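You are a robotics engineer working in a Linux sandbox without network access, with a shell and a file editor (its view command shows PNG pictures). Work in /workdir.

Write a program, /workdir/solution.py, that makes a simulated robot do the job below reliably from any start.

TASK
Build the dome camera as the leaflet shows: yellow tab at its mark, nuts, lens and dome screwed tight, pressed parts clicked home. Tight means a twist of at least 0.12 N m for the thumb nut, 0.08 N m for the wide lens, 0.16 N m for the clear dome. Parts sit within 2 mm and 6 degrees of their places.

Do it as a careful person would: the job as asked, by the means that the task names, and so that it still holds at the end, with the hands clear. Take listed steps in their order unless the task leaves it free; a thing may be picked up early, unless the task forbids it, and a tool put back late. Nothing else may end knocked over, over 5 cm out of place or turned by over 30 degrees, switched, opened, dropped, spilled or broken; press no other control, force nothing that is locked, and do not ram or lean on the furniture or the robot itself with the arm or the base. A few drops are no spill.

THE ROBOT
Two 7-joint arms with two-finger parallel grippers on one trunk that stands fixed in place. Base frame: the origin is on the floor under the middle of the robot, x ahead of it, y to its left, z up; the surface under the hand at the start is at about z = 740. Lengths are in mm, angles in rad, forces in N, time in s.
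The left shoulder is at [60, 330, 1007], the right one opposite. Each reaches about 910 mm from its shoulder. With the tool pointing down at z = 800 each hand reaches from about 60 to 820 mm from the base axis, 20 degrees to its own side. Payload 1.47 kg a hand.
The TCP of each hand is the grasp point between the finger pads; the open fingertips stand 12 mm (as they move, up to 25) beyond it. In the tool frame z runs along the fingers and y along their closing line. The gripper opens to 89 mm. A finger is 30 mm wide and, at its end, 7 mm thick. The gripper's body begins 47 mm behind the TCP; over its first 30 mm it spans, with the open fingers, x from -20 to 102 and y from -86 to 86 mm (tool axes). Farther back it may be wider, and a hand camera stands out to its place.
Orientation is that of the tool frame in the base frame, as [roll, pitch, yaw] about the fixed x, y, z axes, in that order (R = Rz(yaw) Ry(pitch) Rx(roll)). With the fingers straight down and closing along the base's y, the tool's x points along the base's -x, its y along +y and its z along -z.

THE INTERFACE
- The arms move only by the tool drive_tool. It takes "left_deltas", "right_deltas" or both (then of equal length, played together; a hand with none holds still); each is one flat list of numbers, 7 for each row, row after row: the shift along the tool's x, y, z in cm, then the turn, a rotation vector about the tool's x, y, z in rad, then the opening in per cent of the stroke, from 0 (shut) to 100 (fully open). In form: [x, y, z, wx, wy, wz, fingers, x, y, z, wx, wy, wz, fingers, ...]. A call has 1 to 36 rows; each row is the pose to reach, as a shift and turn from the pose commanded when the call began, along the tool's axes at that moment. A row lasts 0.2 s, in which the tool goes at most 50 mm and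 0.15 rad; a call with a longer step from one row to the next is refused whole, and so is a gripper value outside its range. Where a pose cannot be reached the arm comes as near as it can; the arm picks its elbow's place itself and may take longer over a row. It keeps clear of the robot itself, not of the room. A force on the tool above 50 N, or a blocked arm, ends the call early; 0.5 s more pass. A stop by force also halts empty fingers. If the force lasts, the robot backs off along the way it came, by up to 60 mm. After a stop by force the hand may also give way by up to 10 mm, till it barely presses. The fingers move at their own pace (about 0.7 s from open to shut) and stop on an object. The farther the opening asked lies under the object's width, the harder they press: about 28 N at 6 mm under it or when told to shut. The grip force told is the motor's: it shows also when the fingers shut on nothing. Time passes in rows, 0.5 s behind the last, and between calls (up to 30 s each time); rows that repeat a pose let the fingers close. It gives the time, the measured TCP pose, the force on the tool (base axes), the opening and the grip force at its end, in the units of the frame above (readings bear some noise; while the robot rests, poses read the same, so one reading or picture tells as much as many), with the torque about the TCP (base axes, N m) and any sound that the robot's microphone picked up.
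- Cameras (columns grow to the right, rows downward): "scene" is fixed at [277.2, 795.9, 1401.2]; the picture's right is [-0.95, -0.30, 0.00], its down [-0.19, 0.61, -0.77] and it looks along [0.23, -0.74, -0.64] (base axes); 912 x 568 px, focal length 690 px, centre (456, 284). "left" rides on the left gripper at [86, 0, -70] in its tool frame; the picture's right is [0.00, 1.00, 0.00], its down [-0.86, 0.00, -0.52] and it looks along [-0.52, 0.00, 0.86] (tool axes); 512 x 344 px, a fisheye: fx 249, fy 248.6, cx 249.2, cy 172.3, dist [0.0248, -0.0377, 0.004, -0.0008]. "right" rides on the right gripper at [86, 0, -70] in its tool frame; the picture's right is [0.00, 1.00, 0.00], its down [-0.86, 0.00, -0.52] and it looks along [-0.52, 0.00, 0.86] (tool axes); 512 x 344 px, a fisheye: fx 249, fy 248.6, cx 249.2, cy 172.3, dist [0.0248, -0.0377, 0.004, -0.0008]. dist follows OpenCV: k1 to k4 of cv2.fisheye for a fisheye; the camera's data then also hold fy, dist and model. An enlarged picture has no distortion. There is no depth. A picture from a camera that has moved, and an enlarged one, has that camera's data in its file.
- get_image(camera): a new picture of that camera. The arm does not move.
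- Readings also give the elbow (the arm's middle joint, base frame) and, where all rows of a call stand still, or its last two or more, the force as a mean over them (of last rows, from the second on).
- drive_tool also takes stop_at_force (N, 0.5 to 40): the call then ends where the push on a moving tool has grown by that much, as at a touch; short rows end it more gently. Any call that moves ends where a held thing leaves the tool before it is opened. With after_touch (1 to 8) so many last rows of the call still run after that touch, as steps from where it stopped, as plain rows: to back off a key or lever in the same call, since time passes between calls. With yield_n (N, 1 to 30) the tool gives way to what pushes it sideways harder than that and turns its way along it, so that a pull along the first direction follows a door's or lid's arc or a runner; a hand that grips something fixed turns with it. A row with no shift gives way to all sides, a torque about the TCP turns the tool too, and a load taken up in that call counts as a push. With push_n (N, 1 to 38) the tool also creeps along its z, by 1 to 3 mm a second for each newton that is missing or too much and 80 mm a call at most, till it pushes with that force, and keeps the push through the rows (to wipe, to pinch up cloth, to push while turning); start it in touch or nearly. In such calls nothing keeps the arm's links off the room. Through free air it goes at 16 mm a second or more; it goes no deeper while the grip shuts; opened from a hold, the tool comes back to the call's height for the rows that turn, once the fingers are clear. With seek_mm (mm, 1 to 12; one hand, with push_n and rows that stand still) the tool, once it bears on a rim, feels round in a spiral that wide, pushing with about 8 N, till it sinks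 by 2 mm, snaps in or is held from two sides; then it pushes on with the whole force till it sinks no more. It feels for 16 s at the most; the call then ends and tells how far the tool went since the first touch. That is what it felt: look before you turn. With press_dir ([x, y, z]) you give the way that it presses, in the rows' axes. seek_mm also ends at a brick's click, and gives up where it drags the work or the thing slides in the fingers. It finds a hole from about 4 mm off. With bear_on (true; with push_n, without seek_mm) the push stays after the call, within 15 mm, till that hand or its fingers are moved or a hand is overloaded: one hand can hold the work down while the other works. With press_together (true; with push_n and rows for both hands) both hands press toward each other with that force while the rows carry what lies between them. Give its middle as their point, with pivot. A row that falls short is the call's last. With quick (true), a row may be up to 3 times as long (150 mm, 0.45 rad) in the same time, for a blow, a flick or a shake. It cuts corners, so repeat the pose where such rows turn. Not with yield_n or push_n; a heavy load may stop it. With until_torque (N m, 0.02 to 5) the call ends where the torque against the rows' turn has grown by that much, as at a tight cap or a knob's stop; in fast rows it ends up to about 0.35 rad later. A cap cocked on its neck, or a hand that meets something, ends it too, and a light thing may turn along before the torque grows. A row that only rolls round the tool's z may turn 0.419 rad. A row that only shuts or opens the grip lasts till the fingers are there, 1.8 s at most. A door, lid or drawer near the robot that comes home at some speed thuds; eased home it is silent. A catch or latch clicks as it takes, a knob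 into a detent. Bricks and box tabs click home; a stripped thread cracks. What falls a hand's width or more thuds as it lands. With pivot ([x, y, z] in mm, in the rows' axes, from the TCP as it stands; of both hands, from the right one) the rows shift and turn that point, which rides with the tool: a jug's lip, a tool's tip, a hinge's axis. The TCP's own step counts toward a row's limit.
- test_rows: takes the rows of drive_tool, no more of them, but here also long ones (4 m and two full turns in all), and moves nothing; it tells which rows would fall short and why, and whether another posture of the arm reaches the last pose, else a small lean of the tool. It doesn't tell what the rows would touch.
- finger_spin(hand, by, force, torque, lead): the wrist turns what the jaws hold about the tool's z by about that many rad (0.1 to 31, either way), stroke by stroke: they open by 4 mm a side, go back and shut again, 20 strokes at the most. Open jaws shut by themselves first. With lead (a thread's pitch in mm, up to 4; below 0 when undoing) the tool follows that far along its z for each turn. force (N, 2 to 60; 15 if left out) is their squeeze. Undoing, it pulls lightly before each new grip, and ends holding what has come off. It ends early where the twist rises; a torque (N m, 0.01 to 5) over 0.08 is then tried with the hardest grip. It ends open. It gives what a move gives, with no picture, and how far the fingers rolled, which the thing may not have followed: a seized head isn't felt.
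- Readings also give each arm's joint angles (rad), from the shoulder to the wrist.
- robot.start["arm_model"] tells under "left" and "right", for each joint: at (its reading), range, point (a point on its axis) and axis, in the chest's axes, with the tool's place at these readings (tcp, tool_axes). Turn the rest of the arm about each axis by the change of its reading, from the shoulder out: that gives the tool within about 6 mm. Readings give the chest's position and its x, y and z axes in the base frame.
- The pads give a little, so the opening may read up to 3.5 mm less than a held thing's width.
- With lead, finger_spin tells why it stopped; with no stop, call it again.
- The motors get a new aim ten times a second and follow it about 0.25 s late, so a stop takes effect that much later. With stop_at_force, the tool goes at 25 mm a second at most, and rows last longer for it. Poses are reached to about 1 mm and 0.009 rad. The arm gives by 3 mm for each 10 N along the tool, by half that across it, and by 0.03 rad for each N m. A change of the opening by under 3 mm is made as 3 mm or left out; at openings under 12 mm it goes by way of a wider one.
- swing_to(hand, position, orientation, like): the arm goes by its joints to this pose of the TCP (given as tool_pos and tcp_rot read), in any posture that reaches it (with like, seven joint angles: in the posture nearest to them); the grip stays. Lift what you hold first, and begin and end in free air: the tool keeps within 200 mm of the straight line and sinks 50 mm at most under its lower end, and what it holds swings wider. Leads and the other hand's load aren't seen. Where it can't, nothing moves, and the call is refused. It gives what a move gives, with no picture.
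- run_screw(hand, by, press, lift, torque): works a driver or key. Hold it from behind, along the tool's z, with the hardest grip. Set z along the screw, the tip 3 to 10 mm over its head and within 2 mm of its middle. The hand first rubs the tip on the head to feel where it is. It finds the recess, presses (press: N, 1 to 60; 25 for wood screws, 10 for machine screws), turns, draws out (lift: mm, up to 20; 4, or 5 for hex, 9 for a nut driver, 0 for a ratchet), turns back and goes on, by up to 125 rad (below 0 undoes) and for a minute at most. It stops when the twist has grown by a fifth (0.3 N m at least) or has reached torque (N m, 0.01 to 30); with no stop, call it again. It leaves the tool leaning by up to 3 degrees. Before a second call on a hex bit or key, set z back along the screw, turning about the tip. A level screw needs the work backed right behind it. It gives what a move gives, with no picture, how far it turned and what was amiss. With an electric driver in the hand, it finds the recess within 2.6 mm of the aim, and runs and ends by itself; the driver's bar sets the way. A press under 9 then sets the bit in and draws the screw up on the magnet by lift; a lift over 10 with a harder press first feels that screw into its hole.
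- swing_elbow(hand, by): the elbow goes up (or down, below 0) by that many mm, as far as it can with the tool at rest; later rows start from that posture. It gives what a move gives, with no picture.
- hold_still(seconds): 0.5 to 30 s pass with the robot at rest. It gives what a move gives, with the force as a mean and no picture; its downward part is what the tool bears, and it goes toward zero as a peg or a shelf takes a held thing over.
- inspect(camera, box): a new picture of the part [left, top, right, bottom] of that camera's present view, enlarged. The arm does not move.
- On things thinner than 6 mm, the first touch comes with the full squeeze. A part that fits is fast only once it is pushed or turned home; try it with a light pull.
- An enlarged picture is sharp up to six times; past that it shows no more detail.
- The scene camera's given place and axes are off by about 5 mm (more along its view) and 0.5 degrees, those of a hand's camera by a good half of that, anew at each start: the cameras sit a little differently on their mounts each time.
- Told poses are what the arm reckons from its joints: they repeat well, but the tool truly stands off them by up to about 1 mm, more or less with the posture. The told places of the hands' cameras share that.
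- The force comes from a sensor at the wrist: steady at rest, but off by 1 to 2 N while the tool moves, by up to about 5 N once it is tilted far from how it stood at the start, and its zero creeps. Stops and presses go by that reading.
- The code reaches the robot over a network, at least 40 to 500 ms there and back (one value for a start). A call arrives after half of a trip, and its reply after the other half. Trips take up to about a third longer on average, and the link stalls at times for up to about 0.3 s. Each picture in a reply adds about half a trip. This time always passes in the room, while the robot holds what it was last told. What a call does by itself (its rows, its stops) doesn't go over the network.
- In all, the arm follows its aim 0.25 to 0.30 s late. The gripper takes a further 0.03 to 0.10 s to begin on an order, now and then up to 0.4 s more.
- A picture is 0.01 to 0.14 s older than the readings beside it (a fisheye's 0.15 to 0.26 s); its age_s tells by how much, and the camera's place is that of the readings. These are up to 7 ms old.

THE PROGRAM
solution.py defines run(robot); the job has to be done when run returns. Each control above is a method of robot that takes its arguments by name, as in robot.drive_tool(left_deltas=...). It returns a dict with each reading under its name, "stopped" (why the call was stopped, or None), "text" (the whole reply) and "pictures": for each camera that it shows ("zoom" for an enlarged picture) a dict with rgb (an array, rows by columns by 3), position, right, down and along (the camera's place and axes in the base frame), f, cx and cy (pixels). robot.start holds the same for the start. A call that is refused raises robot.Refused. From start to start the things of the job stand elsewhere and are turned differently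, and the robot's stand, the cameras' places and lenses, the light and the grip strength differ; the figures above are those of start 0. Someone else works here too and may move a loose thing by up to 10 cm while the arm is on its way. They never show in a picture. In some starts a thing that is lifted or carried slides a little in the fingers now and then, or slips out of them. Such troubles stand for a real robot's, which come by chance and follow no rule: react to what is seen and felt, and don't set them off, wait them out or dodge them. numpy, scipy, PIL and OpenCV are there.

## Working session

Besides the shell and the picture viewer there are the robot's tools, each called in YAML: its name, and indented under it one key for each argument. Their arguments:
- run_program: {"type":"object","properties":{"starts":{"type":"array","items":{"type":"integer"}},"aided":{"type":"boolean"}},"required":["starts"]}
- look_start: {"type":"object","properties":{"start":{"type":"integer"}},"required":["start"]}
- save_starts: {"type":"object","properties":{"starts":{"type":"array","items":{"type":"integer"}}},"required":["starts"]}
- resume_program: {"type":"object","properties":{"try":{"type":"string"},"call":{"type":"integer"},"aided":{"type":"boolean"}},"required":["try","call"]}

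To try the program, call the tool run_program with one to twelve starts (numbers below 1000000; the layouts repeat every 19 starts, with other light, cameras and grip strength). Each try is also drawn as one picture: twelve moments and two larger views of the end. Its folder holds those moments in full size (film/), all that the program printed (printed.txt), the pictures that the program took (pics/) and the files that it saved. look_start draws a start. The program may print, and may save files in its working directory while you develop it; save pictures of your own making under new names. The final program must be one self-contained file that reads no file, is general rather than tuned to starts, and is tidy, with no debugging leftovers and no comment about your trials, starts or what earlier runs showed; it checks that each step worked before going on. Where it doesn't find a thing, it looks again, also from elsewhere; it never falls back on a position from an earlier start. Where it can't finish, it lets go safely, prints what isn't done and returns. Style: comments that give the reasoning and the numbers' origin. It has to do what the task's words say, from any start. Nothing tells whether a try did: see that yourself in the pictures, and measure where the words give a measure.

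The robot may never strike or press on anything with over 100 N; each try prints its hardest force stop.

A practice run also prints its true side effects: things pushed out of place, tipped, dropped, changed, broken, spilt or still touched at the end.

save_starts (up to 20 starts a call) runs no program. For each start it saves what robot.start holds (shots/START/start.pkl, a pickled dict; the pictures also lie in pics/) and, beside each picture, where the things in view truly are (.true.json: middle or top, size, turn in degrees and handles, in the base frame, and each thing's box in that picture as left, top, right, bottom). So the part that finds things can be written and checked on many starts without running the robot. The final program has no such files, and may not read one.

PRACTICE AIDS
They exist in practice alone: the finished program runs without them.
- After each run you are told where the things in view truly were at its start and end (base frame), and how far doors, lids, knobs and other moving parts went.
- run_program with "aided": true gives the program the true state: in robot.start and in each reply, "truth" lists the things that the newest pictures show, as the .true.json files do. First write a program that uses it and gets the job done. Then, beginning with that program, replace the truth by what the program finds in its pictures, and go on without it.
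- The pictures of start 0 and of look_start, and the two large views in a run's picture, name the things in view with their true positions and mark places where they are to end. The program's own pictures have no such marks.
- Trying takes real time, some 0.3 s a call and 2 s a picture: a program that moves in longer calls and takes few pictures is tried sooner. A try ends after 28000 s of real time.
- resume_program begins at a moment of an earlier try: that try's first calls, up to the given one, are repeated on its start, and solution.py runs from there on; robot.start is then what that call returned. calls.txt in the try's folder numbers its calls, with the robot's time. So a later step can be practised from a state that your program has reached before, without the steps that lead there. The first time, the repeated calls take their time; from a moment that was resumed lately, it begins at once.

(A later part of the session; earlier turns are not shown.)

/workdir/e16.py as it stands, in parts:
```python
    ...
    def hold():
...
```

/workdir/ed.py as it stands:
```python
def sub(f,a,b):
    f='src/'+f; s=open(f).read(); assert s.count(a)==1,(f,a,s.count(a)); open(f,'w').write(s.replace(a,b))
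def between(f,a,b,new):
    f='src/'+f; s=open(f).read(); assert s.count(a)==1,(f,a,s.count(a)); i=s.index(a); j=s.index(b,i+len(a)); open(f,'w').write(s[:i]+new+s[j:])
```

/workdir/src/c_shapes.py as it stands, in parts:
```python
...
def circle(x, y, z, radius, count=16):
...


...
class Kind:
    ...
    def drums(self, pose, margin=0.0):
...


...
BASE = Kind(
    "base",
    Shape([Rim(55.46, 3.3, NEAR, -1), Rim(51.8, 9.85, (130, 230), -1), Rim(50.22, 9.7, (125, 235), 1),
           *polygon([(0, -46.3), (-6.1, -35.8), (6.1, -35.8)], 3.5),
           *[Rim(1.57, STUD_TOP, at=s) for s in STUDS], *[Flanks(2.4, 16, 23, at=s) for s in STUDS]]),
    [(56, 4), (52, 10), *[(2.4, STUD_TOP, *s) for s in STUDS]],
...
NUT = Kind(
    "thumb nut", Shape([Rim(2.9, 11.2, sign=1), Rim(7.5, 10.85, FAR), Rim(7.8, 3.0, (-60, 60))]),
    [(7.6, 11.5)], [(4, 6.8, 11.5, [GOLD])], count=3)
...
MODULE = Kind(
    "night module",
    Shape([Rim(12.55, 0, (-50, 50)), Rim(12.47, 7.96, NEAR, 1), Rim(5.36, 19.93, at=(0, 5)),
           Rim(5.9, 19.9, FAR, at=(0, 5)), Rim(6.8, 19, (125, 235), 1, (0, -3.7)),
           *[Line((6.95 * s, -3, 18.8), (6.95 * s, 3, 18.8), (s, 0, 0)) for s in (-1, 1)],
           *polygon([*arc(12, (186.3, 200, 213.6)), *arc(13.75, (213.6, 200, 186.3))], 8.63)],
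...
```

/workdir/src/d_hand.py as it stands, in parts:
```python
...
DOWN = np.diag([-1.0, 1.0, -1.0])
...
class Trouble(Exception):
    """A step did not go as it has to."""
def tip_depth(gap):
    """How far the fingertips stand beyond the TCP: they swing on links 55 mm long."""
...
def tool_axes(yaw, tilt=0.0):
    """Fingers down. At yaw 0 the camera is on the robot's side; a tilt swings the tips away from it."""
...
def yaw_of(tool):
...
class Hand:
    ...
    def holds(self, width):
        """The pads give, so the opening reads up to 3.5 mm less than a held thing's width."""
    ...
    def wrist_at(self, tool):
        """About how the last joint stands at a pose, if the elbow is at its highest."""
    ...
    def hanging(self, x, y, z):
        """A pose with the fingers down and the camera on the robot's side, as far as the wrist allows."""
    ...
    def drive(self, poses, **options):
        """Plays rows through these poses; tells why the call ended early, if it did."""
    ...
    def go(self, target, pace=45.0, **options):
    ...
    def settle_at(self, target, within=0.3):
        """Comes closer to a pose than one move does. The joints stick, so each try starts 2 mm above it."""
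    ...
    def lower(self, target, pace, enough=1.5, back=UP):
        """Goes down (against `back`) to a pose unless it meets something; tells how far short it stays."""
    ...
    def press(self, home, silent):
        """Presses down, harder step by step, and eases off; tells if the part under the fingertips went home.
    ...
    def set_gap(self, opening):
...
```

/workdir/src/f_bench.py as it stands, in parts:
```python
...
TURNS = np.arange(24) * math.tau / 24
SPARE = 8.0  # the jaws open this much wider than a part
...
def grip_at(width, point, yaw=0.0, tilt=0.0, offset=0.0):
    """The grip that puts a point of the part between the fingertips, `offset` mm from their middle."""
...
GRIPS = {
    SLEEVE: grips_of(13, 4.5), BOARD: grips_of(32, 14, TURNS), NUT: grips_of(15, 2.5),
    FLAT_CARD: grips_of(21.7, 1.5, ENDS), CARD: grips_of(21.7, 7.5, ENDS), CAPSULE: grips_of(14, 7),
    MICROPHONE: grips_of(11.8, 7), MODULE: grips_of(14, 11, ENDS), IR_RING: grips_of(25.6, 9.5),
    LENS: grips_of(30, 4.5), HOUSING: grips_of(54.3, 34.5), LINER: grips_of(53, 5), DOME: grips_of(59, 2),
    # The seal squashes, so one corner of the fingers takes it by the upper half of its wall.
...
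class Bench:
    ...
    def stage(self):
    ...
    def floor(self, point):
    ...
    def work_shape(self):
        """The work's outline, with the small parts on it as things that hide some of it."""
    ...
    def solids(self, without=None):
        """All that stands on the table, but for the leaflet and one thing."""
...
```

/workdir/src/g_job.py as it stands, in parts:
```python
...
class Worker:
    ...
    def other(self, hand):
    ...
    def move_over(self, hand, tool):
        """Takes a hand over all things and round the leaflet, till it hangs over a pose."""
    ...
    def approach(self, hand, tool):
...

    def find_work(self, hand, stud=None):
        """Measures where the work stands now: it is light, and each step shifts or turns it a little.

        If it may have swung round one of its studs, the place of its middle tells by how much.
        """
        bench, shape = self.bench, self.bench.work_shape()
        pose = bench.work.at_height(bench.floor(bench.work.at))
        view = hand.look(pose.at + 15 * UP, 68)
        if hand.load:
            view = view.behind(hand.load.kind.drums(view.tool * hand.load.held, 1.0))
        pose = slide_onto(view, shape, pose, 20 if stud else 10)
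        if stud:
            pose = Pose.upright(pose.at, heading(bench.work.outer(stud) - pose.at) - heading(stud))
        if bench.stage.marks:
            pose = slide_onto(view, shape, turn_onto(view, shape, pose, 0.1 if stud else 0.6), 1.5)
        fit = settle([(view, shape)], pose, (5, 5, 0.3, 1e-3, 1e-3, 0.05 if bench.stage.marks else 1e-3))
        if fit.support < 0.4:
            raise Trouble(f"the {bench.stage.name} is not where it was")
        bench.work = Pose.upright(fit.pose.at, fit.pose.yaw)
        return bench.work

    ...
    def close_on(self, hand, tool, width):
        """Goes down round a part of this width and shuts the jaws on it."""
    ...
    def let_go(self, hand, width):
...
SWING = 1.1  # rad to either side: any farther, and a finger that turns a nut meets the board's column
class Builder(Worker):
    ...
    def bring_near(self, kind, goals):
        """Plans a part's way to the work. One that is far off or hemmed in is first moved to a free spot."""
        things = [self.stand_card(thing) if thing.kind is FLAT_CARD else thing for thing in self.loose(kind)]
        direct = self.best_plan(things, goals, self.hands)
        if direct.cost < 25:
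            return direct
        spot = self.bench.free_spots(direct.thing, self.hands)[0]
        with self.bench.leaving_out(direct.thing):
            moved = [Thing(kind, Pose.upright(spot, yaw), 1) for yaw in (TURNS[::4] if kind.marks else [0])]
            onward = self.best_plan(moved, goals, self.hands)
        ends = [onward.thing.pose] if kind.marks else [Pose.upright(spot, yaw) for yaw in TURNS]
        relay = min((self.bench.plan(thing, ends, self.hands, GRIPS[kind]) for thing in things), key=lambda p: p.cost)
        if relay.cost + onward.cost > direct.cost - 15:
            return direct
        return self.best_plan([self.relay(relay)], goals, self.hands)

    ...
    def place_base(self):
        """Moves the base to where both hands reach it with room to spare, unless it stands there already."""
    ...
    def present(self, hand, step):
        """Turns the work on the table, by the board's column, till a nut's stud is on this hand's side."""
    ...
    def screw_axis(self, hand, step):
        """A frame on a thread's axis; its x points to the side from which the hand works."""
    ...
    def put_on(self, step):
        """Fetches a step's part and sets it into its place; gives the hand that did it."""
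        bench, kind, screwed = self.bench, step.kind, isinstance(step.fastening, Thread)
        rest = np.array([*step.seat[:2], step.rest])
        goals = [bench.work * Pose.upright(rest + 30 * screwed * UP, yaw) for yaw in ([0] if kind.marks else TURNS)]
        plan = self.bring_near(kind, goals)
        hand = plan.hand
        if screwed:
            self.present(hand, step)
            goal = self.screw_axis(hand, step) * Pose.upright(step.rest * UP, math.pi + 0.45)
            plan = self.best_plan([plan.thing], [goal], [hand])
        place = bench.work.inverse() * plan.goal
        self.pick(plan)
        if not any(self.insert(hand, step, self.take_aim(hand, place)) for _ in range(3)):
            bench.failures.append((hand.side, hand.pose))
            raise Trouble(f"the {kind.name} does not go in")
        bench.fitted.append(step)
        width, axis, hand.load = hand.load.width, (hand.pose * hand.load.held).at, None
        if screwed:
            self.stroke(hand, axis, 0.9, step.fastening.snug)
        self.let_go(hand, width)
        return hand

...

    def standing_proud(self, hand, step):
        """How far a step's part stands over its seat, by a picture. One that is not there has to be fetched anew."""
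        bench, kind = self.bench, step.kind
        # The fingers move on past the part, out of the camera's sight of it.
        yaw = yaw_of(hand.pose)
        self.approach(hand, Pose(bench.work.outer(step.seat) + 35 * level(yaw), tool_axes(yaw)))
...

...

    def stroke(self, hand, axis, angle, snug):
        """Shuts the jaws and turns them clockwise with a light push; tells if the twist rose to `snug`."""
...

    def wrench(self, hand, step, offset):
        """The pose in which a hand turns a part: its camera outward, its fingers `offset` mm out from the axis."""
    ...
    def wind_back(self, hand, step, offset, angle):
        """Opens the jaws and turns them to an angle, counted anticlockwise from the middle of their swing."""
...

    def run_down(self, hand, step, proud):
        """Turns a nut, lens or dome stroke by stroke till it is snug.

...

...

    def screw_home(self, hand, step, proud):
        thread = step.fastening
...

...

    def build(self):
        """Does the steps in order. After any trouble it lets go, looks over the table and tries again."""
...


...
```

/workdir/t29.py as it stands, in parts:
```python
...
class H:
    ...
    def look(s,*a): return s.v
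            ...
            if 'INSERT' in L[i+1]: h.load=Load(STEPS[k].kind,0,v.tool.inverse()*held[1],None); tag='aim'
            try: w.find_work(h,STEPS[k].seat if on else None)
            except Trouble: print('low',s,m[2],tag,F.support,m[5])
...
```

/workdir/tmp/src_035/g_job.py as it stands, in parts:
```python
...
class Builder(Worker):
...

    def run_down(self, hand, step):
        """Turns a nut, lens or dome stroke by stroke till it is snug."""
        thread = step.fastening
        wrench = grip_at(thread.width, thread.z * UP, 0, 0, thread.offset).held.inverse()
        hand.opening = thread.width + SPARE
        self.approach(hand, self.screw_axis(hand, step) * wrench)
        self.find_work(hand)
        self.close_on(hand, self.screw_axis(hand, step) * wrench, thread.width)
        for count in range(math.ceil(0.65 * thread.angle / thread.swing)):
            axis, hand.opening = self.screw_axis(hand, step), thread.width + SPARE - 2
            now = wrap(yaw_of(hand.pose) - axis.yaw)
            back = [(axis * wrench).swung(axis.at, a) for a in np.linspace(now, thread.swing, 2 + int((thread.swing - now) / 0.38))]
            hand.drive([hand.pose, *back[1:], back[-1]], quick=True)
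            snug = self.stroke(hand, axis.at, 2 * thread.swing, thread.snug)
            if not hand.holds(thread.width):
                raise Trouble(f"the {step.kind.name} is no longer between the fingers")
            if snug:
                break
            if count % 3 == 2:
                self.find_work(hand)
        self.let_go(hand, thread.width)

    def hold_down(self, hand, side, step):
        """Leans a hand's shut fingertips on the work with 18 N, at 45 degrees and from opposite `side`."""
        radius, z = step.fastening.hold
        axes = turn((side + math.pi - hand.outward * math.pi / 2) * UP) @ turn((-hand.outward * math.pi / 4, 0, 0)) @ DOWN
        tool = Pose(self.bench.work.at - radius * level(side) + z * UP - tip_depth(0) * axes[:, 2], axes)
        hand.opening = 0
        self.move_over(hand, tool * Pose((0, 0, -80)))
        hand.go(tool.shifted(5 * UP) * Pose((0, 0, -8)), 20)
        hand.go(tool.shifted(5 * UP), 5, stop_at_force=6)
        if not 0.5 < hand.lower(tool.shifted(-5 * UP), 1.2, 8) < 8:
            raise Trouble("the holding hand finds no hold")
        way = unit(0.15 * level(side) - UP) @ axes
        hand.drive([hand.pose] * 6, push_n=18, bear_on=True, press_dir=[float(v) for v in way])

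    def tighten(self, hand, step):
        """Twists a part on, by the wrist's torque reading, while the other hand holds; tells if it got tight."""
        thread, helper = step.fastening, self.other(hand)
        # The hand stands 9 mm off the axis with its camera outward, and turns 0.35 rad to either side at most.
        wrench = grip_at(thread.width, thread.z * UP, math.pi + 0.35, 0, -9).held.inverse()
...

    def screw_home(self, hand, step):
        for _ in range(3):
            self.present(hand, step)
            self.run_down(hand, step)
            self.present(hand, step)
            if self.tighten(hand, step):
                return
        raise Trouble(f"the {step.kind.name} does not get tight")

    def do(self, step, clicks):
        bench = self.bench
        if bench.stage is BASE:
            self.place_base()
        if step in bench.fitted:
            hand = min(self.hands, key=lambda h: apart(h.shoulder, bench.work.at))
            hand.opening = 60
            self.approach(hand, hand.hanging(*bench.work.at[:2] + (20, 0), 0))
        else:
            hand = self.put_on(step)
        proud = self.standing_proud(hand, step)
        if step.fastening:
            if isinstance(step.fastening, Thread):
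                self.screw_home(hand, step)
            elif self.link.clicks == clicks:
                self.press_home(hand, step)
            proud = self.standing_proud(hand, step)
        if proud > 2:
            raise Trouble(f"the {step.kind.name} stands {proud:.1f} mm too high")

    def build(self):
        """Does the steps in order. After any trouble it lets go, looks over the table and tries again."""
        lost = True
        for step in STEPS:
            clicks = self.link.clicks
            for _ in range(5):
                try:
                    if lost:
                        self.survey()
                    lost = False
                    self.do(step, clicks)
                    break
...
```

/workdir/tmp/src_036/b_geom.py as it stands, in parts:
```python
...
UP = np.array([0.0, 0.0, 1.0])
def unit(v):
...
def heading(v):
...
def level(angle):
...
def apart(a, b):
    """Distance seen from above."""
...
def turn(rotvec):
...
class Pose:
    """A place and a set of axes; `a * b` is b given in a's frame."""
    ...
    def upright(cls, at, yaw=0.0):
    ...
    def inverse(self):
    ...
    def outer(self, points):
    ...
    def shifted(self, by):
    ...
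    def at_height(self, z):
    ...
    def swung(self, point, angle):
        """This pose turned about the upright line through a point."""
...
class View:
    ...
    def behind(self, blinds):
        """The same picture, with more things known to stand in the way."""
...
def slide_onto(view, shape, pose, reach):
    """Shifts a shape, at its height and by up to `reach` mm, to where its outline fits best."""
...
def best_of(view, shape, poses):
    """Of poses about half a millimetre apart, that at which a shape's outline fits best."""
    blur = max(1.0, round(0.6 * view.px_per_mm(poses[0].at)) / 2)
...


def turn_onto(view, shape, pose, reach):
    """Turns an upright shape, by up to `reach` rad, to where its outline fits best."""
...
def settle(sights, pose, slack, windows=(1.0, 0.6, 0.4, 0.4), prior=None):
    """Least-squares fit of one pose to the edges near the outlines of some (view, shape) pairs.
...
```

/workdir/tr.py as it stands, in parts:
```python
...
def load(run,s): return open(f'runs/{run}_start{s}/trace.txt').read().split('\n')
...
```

View /workdir/tmp/m.png

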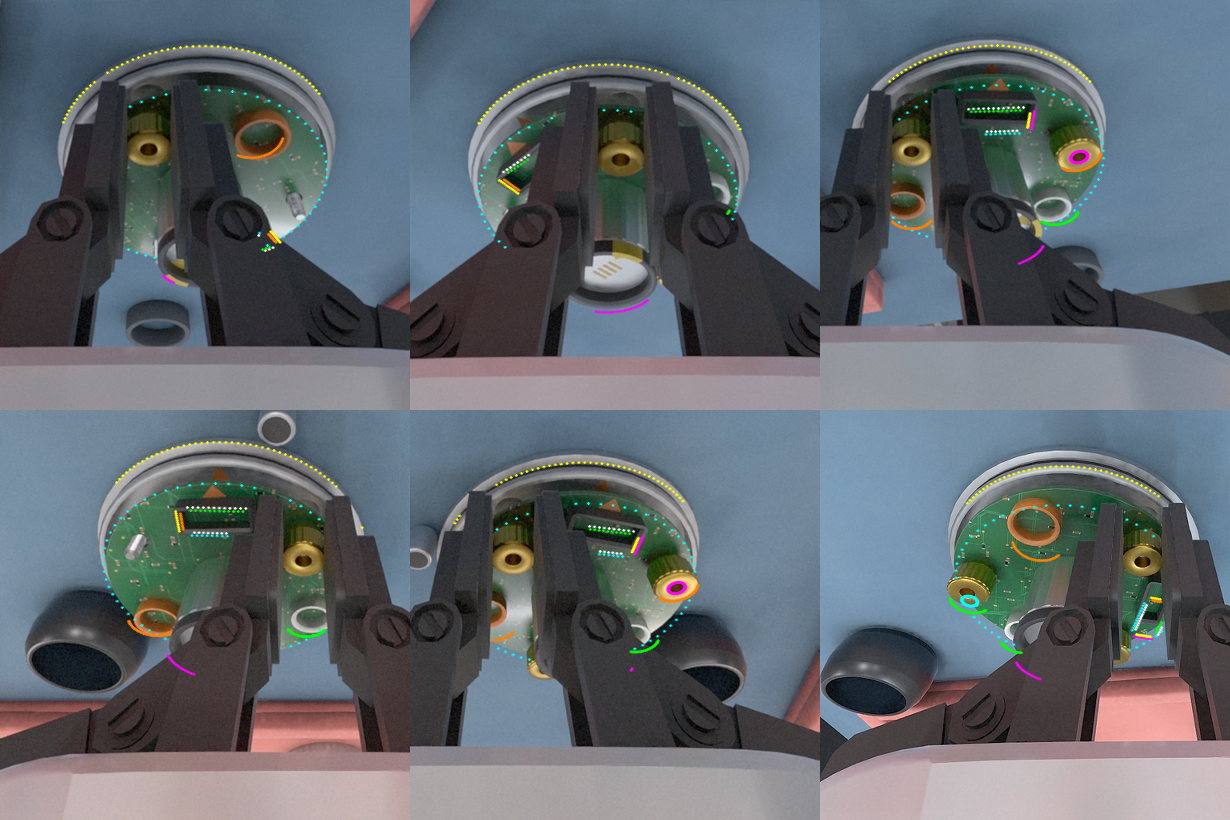

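```bash
cd /workdir; python3 - <<'E'
from ed import *
between('g_job.py','''    def find_work(self, hand, stud=None):''','''        fit = settle([(view, shape)], pose, (5, 5, 0.3''','''    def find_work(self, hand, stud=(0, 0, 0)):
        """Measures where the work stands now. It is light, so each step shifts it or swings it round a stud."""
        bench, shape = self.bench, self.bench.work_shape()
        pose = bench.work.at_height(bench.floor(bench.work.at))
        view = hand.look(pose.at + 15 * UP, 68)
        if hand.load:
            view = view.behind(hand.load.kind.drums(view.tool * hand.load.held, 1.0))
        swings = np.arange(-0.48, 0.5, 0.06) if bench.stage.marks else [0]
        pose = best_of(view, shape, [slide_onto(view, shape, pose.swung(pose.outer(stud), a), 10) for a in swings])
''')
sub('b_geom.py','''    """Of poses about half a millimetre apart, that at which a shape's outline fits best."""''','''    """Of some poses, that at which a shape's outline fits best, to about half a millimetre."""''')
E
sed -i 's/STEPS\[k\].seat if on else None/STEPS[k].seat if on else (0,0,0)/' t29.py; time python3 t29.py
```

```text
41 225 stud k 4 prior err [ 2.45 -2.16] 8.7 new err [-0.86  0.13] -5.5 sup 0.64
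low 41 783 other 0.25812619502868067 0.20
41 783 other k 11 prior err [12.29 33.87] -1.5 new err [ 6.72 26.21] -21.8 sup 0.26
45 395 stud k 5 prior err [-1.65  1.76] -5.1 new err [ 0.16 -0.95] 16.4 sup 0.51
45 401 stud k 5 prior err [-4.3   5.49] -14.0 new err [-1.42  1.43] -4.4 sup 0.57
46 354 stud k 5 prior err [-3.47  3.06] -7.6 new err [-0.32 -0.83] 17.7 sup 0.66
46 559 stud k 6 prior err [ 3.84 -4.91] 8.8 new err [ 0.64 -2.47] -2.1 sup 0.67
other 153 mean [-0.3   0.6   1.06  0.72 -0.19  1.1   0.7 ] sd [1.82 2.24 2.16 0.09 0.6  2.67 0.09] max [ 1.14 26.92 27.06  0.93  1.5  33.46  0.85] min [-21.83  -1.57   0.02   0.26  -1.8    0.09   0.2 ]
aim 64 mean [-0.13  0.39  0.92  0.72  0.06  0.96  0.71] sd [0.51 0.73 0.44 0.08 0.95 0.49 0.08] max [1.58 2.05 2.05 0.93 4.3  2.46 0.87] min [-1.04 -1.09  0.24  0.46 -1.4   0.12  0.47]
stud 94 mean [ 0.55  0.58  1.    0.7  -0.42  0.93  0.65] sd [2.74 0.68 0.5  0.08 1.22 0.46 0.1 ] max [17.73  2.55  2.55  0.95  4.4   2.16  0.96] min [-5.45 -1.6   0.1   0.5  -4.5   0.18  0.32]
real	8m16.413s
user	9m1.608s
sys	0m32.059s
```

```bash
cd /workdir; python3 - <<'E'
from ed import *
between('g_job.py','''        swings = np.arange(-0.48''','''        fit = settle([(view, shape)], pose, (5, 5, 0.3''','''        swings = [pose.swung(pose.outer(stud), a) for a in (np.linspace(-0.4, 0.4, 11) if bench.stage.marks else [0])]
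        pose = best_of(view, shape, [slide_onto(view, shape, swung, 3.5 if any(stud) else 10) for swung in swings])
        if bench.stage.marks and not any(stud):
            pose = turn_onto(view, shape, pose, 0.06)
''')
between('g_job.py','''PECKS = ''','''SWING = ''','''PECKS = [np.zeros(3), *circle(0, 0, 0, 0.7, 6), *circle(0, 0, 0, 1.4, 8)]
''')
sub('g_job.py','''        if direct.cost < 25:
            return direct
''','')
sub('g_job.py','''for _ in range(3)):
            bench.failures''','''for _ in range(2)):
            bench.failures''')
between('g_job.py','''    def standing_proud(''','''    def stroke(''','''    def find_fitted(self, hand, step):
        """Gives the pose of a step's part in the frame of its seat. One that is not there has to be fetched anew."""
        bench, kind = self.bench, step.kind
        # The fingers move on past the part, out of the camera's sight of it.
        yaw = yaw_of(hand.pose)
        self.approach(hand, Pose(bench.work.outer(step.seat) + 35 * level(yaw), tool_axes(yaw)))
        seat = self.find_work(hand) * Pose(step.seat)
        blinds = [drum for other in bench.fitted if other is not step
                  for drum in other.kind.drums(bench.work * Pose(other.seat), -0.5)]
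        view = hand.look(seat.at + kind.height / 2 * UP, kind.radius + 12).behind(blinds)
        heights = np.arange(-1, step.rest - step.seat[2] + 3, 0.4)
        pose = best_of(view, kind.shape, [seat.shifted(z * UP) for z in heights])
        if kind is MODULE:
            pose = turn_onto(view, kind.shape, pose, 0.6)
        fit = settle([(view, kind.shape)], pose, (0.5, 0.5, 1, 0.01, 0.01, 0.1 if kind.marks else 1e-3))
        if fit.support < 0.3 or apart(fit.pose.at, seat.at) > 2:
            bench.fitted.remove(step)
            raise Trouble(f"the {kind.name} is not in its place")
        return seat.inverse() * fit.pose

    def easiest(self, hand, grips, poses):
        """Of the ways to hold a part that is on the work, the tool's pose with the most room and the least turning."""
        bench, options = self.bench, []
        for grip in grips:
            tools = [pose * grip.held.inverse() for pose in poses]
            costs = bench.costs(hand, grip, poses, bench.solids()) + grip.toll
            options += zip(costs + [abs(hand.wrist_at(tool) - hand.wrist) for tool in tools], tools)
        return min(options, key=lambda option: option[0])[1]

    def true_up(self, hand, step, seen):
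        """Turns the night module on its column till its tab is at the mark: nothing there guides it."""
        width = GRIPS[MODULE][0].width
        for _ in range(3):
            # A little over a third of the task's 6 degrees.
            if abs(seen.yaw) < 0.04:
                return
            part = self.bench.work * Pose(step.seat) * Pose.upright(seen.at, seen.yaw)
            tool, hand.opening = self.easiest(hand, GRIPS[MODULE], [part]), width + SPARE
            self.approach(hand, tool)
            self.close_on(hand, tool, width)
            hand.go(hand.pose.swung(part.at, -seen.yaw))
            self.let_go(hand, width)
            seen = self.find_fitted(hand, step)
        if abs(seen.yaw) > 0.08:
            raise Trouble("the yellow tab is not at its mark")

    def press_home(self, hand, step):
        push = step.fastening
        poses = [self.bench.work * Pose.upright(step.seat, yaw) for yaw in TURNS]
        home, hand.opening = self.easiest(hand, [grip_at(push.gap, push.z * UP)], poses), push.gap
        hover = home.shifted((step.rest - step.seat[2] + 4) * UP)
        self.approach(hand, home)
        if hand.lower(hover, 5) > 1.5:
            raise Trouble(f"the {step.kind.name} stands too high to be pressed")
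        hand.settle_at(hover, 0.6)
        done = hand.press(home, push.silent)
        # Under the push, fingers that stand apart may have closed in on the part.
        self.let_go(hand, push.gap)
        if not done:
            raise Trouble(f"the {step.kind.name} does not go home")

''')
between('g_job.py','''    def run_down(''','''    def screw_home(''','''    def run_down(self, hand, step):
        """Turns a nut, lens or dome stroke by stroke till it is snug.

        A stroke also stops now and then where the part only binds, so it takes two stops in a row.
        """
        thread, stops = step.fastening, 0
        for _ in range(thread.strokes + 4):
            self.wind_back(hand, step, thread.offset, SWING)
            stopped = self.stroke(hand, self.screw_axis(hand, step).at, 2 * SWING, thread.snug)
            if not hand.holds(thread.width):
                raise Trouble(f"the {step.kind.name} is no longer between the fingers")
            if stopped and step.kind is NUT:
                self.find_work(hand, step.seat)
            stops = stops + 1 if stopped else 0
            if stops == 2:
                return

    def hold_down(self, hand, side, hold):
        """Leans a hand's shut fingertips on the work, from opposite `side`."""
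        out = -level(side)
        axes = turn((heading(out) - hand.outward * math.pi / 2) * UP) @ turn((-hand.outward * hold.lean, 0, 0)) @ DOWN
        tool = Pose(self.bench.work.at + hold.radius * out + hold.z * UP - tip_depth(0) * axes[:, 2], axes)
        back = 1.6 * out if hold.sideways else UP
        hand.opening = 0
        # It takes its posture while still well away from the other arm.
        self.move_over(hand, Pose(hand.pose.at, axes))
        self.move_over(hand, tool * Pose((0, 0, -80)))
        hand.go(tool.shifted(5 * back) * Pose((0, 0, -8)), 20)
        hand.go(tool.shifted(5 * back), 5, stop_at_force=6)
        touched = 0.5 < hand.lower(tool.shifted(-5 * back), 1.2, 8 * back @ back, back) < 8 * back @ back
        if touched:
            height, way = hand.pose.at[2], unit(-UP - 0.15 * out) @ axes
            hand.drive([hand.pose] * 6, push_n=hold.force, bear_on=True, press_dir=way.tolist())
        if not touched or hand.pose.at[2] < height - 5:
            raise Trouble("the holding hand finds no hold")

    def tighten(self, hand, step):
        """Twists a part on, by the wrist's torque reading, while the other hand holds; gives the most twist reached."""
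        thread, helper, axis = step.fastening, self.other(hand), self.screw_axis(hand, step)
        most = 0.0
        for stroke in range(24):
            # To keep clear of the other hand, this one stands 9 mm back and swings only 0.35 rad to either side.
            self.wind_back(hand, step, 9, 0.35)
            zero, twist, left = hand.twist(axis.at), 0.0, 0.7
            hand.set_gap(0)
            if stroke == 0:
                self.hold_down(helper, axis.yaw, thread.hold)
            while left > 0.04 and most < thread.tight:
                angle = min(left, max(0.06, thread.pace * (1 - twist / thread.tight)))
                if hand.drive([hand.pose.swung(axis.at, -share * angle) for share in (0.33, 0.67, 1, 1, 1)]):
                    raise Trouble("the hands are in each other's way")
                twist, left = max(0.0, hand.twist(axis.at) - zero), left - angle
                most = max(most, twist)
            if most >= thread.tight:
                break
        hand.set_gap(thread.width + SPARE)
        helper.go(helper.pose * Pose((0, 0, -80)), 12)
        return most

''')
between('g_job.py','''    def screw_home(''','''    def build(''','''    def screw_home(self, hand, step):
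        thread = step.fastening
        self.present(hand, step)
        hand.opening = thread.width + SPARE
        self.approach(hand, self.wrench(hand, step, thread.offset))
        self.close_on(hand, self.wrench(hand, step, thread.offset), thread.width)
        self.run_down(hand, step)
        twist = self.tighten(hand, step)
        self.let_go(hand, thread.width)
        if twist < 0.85 * thread.tight:
            raise Trouble(f"the {step.kind.name} does not get tight")

    def get_on(self, step):
        """Sees to it that a step's part is in its place; gives the hand that is there and the part's pose."""
        bench = self.bench
        accounted = [thing.kind.part for thing in bench.loose] + [other.kind for other in bench.fitted]
        if step not in bench.fitted and accounted.count(step.kind) < step.kind.count:
            # A part that is nowhere on the table may have fallen into its place.
            bench.fitted.append(step)
        if step in bench.fitted:
            hand = min(self.hands, key=lambda h: apart(h.shoulder, bench.work.at))
            hand.opening = 60
            self.approach(hand, hand.hanging(*bench.work.at[:2], 0))
            try:
                return hand, self.find_fitted(hand, step)
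            except Trouble:
                if step in bench.fitted:
                    raise
        hand = self.put_on(step)
        return hand, self.find_fitted(hand, step)

    def do(self, step, clicks):
        """Does one step. `clicks` is how many had been heard before it: a part may click as it is set in."""
        if self.bench.stage is BASE:
            self.place_base()
        hand, seen = self.get_on(step)
        if isinstance(step.fastening, Push):
            if self.link.clicks == clicks:
                if step.kind is MODULE:
                    self.true_up(hand, step, seen)
                self.press_home(hand, step)
                self.find_fitted(hand, step)
        else:
            if step.fastening:
                self.screw_home(hand, step)
                seen = self.find_fitted(hand, step)
            # One picture tells a height to about 1.5 mm only; a part that has not gone down stands 5 mm or more high.
            if seen.at[2] > 3.5:
                raise Trouble(f"the {step.kind.name} stands {seen.at[2]:.0f} mm too high")
        self.bench.finished.append(step)

''')
E
grep -n "standing_proud\|hold_down\|run_down" xlog.py; timeout 570 python3 t29.py
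```

```text
60:        if not ctx or name=='standing_proud': log(name.upper(),*map(_fmt,a))
70:        if r is not None and (not ctx or name=='standing_proud'): log('=',name,_fmt(r))
74:for _n in 'stand_card present insert press_home run_down hold_down tighten do'.split(): _wrap(Builder,_n)
78:_wrap(Builder,'standing_proud',lambda s,h,st:(st.kind,s.bench.work*Pose(st.seat)))
41 225 stud k 4 prior err [ 2.45 -2.16] 8.7 new err [-0.85  0.12] -5.5 sup 0.63
low 41 783 other 0.27547169811320754 0.20
41 783 other k 11 prior err [12.29 33.87] -1.5 new err [12.56 21.92] -10.4 sup 0.28
45 401 stud k 5 prior err [-4.3   5.49] -14.0 new err [-1.44  1.39] -4.4 sup 0.56
other 153 mean [-0.22  0.59  1.04  0.73 -0.19  1.1   0.7 ] sd [0.97 2.09 2.02 0.09 0.6  2.67 0.09] max [ 1.15 24.92 25.26  0.93  1.5  33.46  0.85] min [-10.43  -1.57   0.02   0.28  -1.8    0.09   0.2 ]
aim 64 mean [-0.11  0.39  0.93  0.73  0.06  0.96  0.71] sd [0.53 0.74 0.44 0.08 0.95 0.49 0.08] max [1.58 2.05 2.05 0.93 4.3  2.46 0.87] min [-1.04 -1.09  0.24  0.46 -1.4   0.12  0.47]
stud 94 mean [ 0.12  0.5   0.93  0.7  -0.42  0.93  0.65] sd [1.27 0.62 0.44 0.08 1.22 0.46 0.1 ] max [2.67 1.94 2.   0.95 4.4  2.16 0.96] min [-5.48 -1.56  0.11  0.43 -4.5   0.18  0.32]
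```

```bash
cd /workdir && ls && cat mk.sh && wc -l src/* && cat xcfg.py && cat xlog.py
```

```text
__pycache__
ba.py
dev.py
e1.py
e10.py
e11.py
e12.py
e13.py
e14.py
e15.py
e16.py
e17.py
e2.py
e3.py
e4.py
e5.py
e6.py
e7.py
e8.py
e9.py
ed.py
lib.py
mk.sh
mock.py
mont.py
pics
pr.py
rd.py
res.sh
runs
shots
solution.py
src
start0
sv.py
t1.py
t10.py
t11.py
t12.py
t13.py
t14.py
t15.py
t16.py
t17.py
t18.py
t19.py
t2.py
t20.py
t21.py
t22.py
t23.py
t24.py
t25.py
t26.py
t27.py
t28.py
t29.py
t3.py
t4.py
t5.py
t6.py
t7.py
t8.py
t9.py
tmp
tools.py
tr.py
tv.py
tw.py
xcfg.py
xdev.py
xexp.py
xlog.py
#!/bin/sh
cd /workdir
cat src/[a-y]*.py "$@" > /workdir/solution.py
python3 -m py_compile solution.py
   12 src/a_head.py
  345 src/b_geom.py
  157 src/c_shapes.py
  332 src/d_hand.py
  187 src/e_find.py
  198 src/f_bench.py
  531 src/g_job.py
 1762 total
def _build(self):
    lost=True; undone=[]
    for step in STEPS:
        clicks=self.link.clicks
        for k in range(3):
            if _S['clock']>2500: return undone+STEPS[STEPS.index(step):]
            try:
                if lost: self.survey()
                lost=False
                self.do(step,clicks); break
            except Trouble as trouble:
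                print(f"{step.kind.name}: {trouble}"); self.withdraw()
                if 'tight' in str(trouble): undone.append(step); break
                lost=True
        else:
            undone.append(step)
            if step.kind in (SLEEVE,BOARD,MODULE,IR_RING,HOUSING) and step not in self.bench.fitted: return undone+STEPS[STEPS.index(step)+1:]
    return undone
Builder.build=_build


# ---------------- development only: tracing ----------------
import time, pickle, os, traceback, json
np.set_printoptions(precision=2, suppress=True, linewidth=200)
_T=open('trace.txt','w',buffering=1); _S=dict(n=0,clock=0,depth=0,truth=[],link=None,fit=None,t0=time.time())
def log(*a): print('%4d %6.1f'%(_S['n'],_S['clock']),' '*_S['depth'],*a,file=_T)
_call0=Link.call
def _slouch(r,s):
    P=Pose(r[s+'_tool_pos'],Rotation.from_euler('xyz',r[s+'_tcp_rot']).as_matrix()); o=1 if s=='left' else -1
    return wrap(r[s+'_joint angles'][6]-o*(yaw_of(P)-heading(P.at-(60,330*o,0)))-math.pi)
def _call(self,name,**k):
    _S['n']+=1; _S['link']=self
    before=self.reading
    r=_call0(self,name,**k)
    if 'clock' in r: _S['clock']=r['clock']
    if r.get('truth'): _S['truth']=r['truth']
    extra=' '.join(l for l in r['text'].split('\n') if not l.startswith(('left_','right_','chest','clock','left joints','right joints','stopped in','stops so','truth')))
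    if name=='drive_tool':
        s='left' if 'left_deltas' in k else 'right'; o=' '.join('%s=%s'%(a[:5],b) for a,b in k.items() if not a.endswith('deltas') and a not in('press_dir','quick'))
        P=Pose(r[s+'_tool_pos'],Rotation.from_euler('xyz',r[s+'_tcp_rot']).as_matrix())
        log('.',s[0].upper(),len(k[s+'_deltas'])//7,P.at,'y%.2f l%.2f w%.2f s%.2f'%(yaw_of(P),P.lean,r[s+'_joint angles'][6],_slouch(r,s)),'g%.1f/%.0f'%(r[s+'_finger_gap'],r.get(s+'_gripper_force',0)),np.array(r[s+'_ft_force']),o or '',('STOP '+r['stopped'].split('; the comm')[0].replace('stopped in ','').replace('the force on the tool changed by as much as was asked','force').replace('the torque grew by the amount asked','torque').replace(' (%s hand)'%s,'')[:110]) if r['stopped'] else '',extra[:140])
    elif name=='swing_elbow': s=k['hand']; log('. ELBOW',s,'%.2f -> %.2f'%(_slouch(before,s),_slouch(r,s)),np.array(r[s+'_tool_pos'])-before[s+'_tool_pos'],r['stopped'] or '',extra[:100])
    elif 'heard' in extra: log('.',name,extra[-80:])
    return r
Link.call=_call
_view0=Hand.view; _V=open('views.jsonl','w',buffering=1)
def _view(self,box):
    v=_view0(self,box); v.n=_S['n']
    print(json.dumps(dict(n=v.n,side=self.side,gap=self.gap,cam=[v.camera.at.tolist(),v.camera.axes.tolist()],tool=[v.tool.at.tolist(),v.tool.axes.tolist()],truth=_S['truth'])),file=_V)
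    return v
Hand.view=_view
_NAME={'base':'camera base','board':'round board','housing':'camera shell','base with its board':'camera base','base with its housing':'camera base'}
def _err(kind,p):
    c=[t for t in _S['truth'] if t['name']==_NAME.get(kind.name,kind.name) and 'centre' in t]
    if not c: return ''
    t=min(c,key=lambda t:apart(t['centre'],p.at))
    return 'true-fit %s yaw %.1f'%(np.r_[t['centre'][:2],t['foot_top_z'][0]]-p.at,math.degrees(wrap(math.radians(t['yaw'])-p.yaw)))
_settle0=settle
def settle(sights,pose,slack,*a,**k):
    f=_settle0(sights,pose,slack,*a,**k)
    if _S.get('kind'):
        kind=_S['kind'][-1]; pr=k.get('prior') or _S['exp'][-1]
        log('FIT',kind.name,'view',getattr(sights[0][0],'n','?'),f.pose.at,'yaw %.1f lean %.3f sup %.2f n %d'%(math.degrees(f.pose.yaw),f.pose.lean,f.support,f.count),'moved',f.pose.at-pr.at,'%.1f'%math.degrees(wrap(f.pose.yaw-pr.yaw)),_err(kind,f.pose))
    return f
_S['kind']=[]; _S['exp']=[]
def _fmt(x):
    if isinstance(x,Hand): return x.side
    if isinstance(x,Step): return '%s@%s'%(x.kind.name,np.array(x.seat))
    if isinstance(x,Kind): return x.name
    if isinstance(x,Thing): return '%s%s'%(x.kind.name,x.pose.at.round())
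    if isinstance(x,Plan): return 'Plan(%.1f %s %s y%.2f held%s lean%.2f -> %s)'%(x.cost,x.hand.side,_fmt(x.thing),x.start.yaw,x.grip.held.at,x.grip.held.lean,x.goal and (x.goal.at,round(x.goal.yaw,2)))
    if isinstance(x,Pose): return '%s'%x.at
    if isinstance(x,(float,np.floating)): return '%.3f'%x
    if isinstance(x,list): return '[%d]'%len(x)
    return str(x)
def _wrap(cls,name,ctx=None):
    f0=getattr(cls,name)
    def f(self,*a,**k):
        if not ctx or name=='standing_proud': log(name.upper(),*map(_fmt,a))
        if ctx: c=ctx(self,*a); _S['kind'].append(c[0]); _S['exp'].append(c[1])
        _S['depth']+=1
        try: r=f0(self,*a,**k)
        except Trouble as e:
            if not hasattr(e,'logged'): log('TROUBLE',name,e); e.logged=True
            raise
        finally:
            _S['depth']-=1
            if ctx: _S['kind'].pop(); _S['exp'].pop()
        if r is not None and (not ctx or name=='standing_proud'): log('=',name,_fmt(r))
        return r
    setattr(cls,name,f)
for _n in 'survey pick put_down relay withdraw close_on'.split(): _wrap(Worker,_n)
for _n in 'stand_card present insert press_home run_down hold_down tighten do'.split(): _wrap(Builder,_n)
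_wrap(Worker,'find_work',lambda s,h,*a:(s.bench.stage,s.bench.work))
_wrap(Worker,'find_part',lambda s,h,t,p:(t.kind,p))
_wrap(Worker,'find_load',lambda s,h:(h.load.kind,h.pose*h.load.held))
_wrap(Builder,'standing_proud',lambda s,h,st:(st.kind,s.bench.work*Pose(st.seat)))
_wrap(Hand,'lower')
_tw0=Hand.twist
def _tw(self,p):
    r=_tw0(self,p); log('twist %.3f'%r); return r
Hand.twist=_tw
_mf0=mount_from_fingers
def mount_from_fingers(v):
    r=_mf0(v); log('CAL',r[0].at,'sup %.2f'%r[1]); return r
_learn0=Bench.learn
def _learn(self,views):
    m=_learn0(self,views)
    log('LEARN',len(views),'missing',[k.name for k in m],'work',self.work and (self.work.at,round(self.work.yaw,2)),'leaflet',[(l.pose.at[0].round(),round(l.pose.yaw,2)) for l in self.leaflet],'trays',len(self.trays))
    log('  ',' '.join('%s%s%.2f'%(t.kind.name.split()[-1]+('(st)' if t.kind is CARD else ''),t.pose.at[:2].round(),t.score) for t in self.loose))
    return m
Bench.learn=_learn
_run0=run
def run(robot):
    try: _run0(robot)
    except Exception as e: log(traceback.format_exc()); print('CRASH',repr(e))
    finally: log('END real %.0f cpu %.0f'%(time.time()-_S['t0'],time.process_time()))
```

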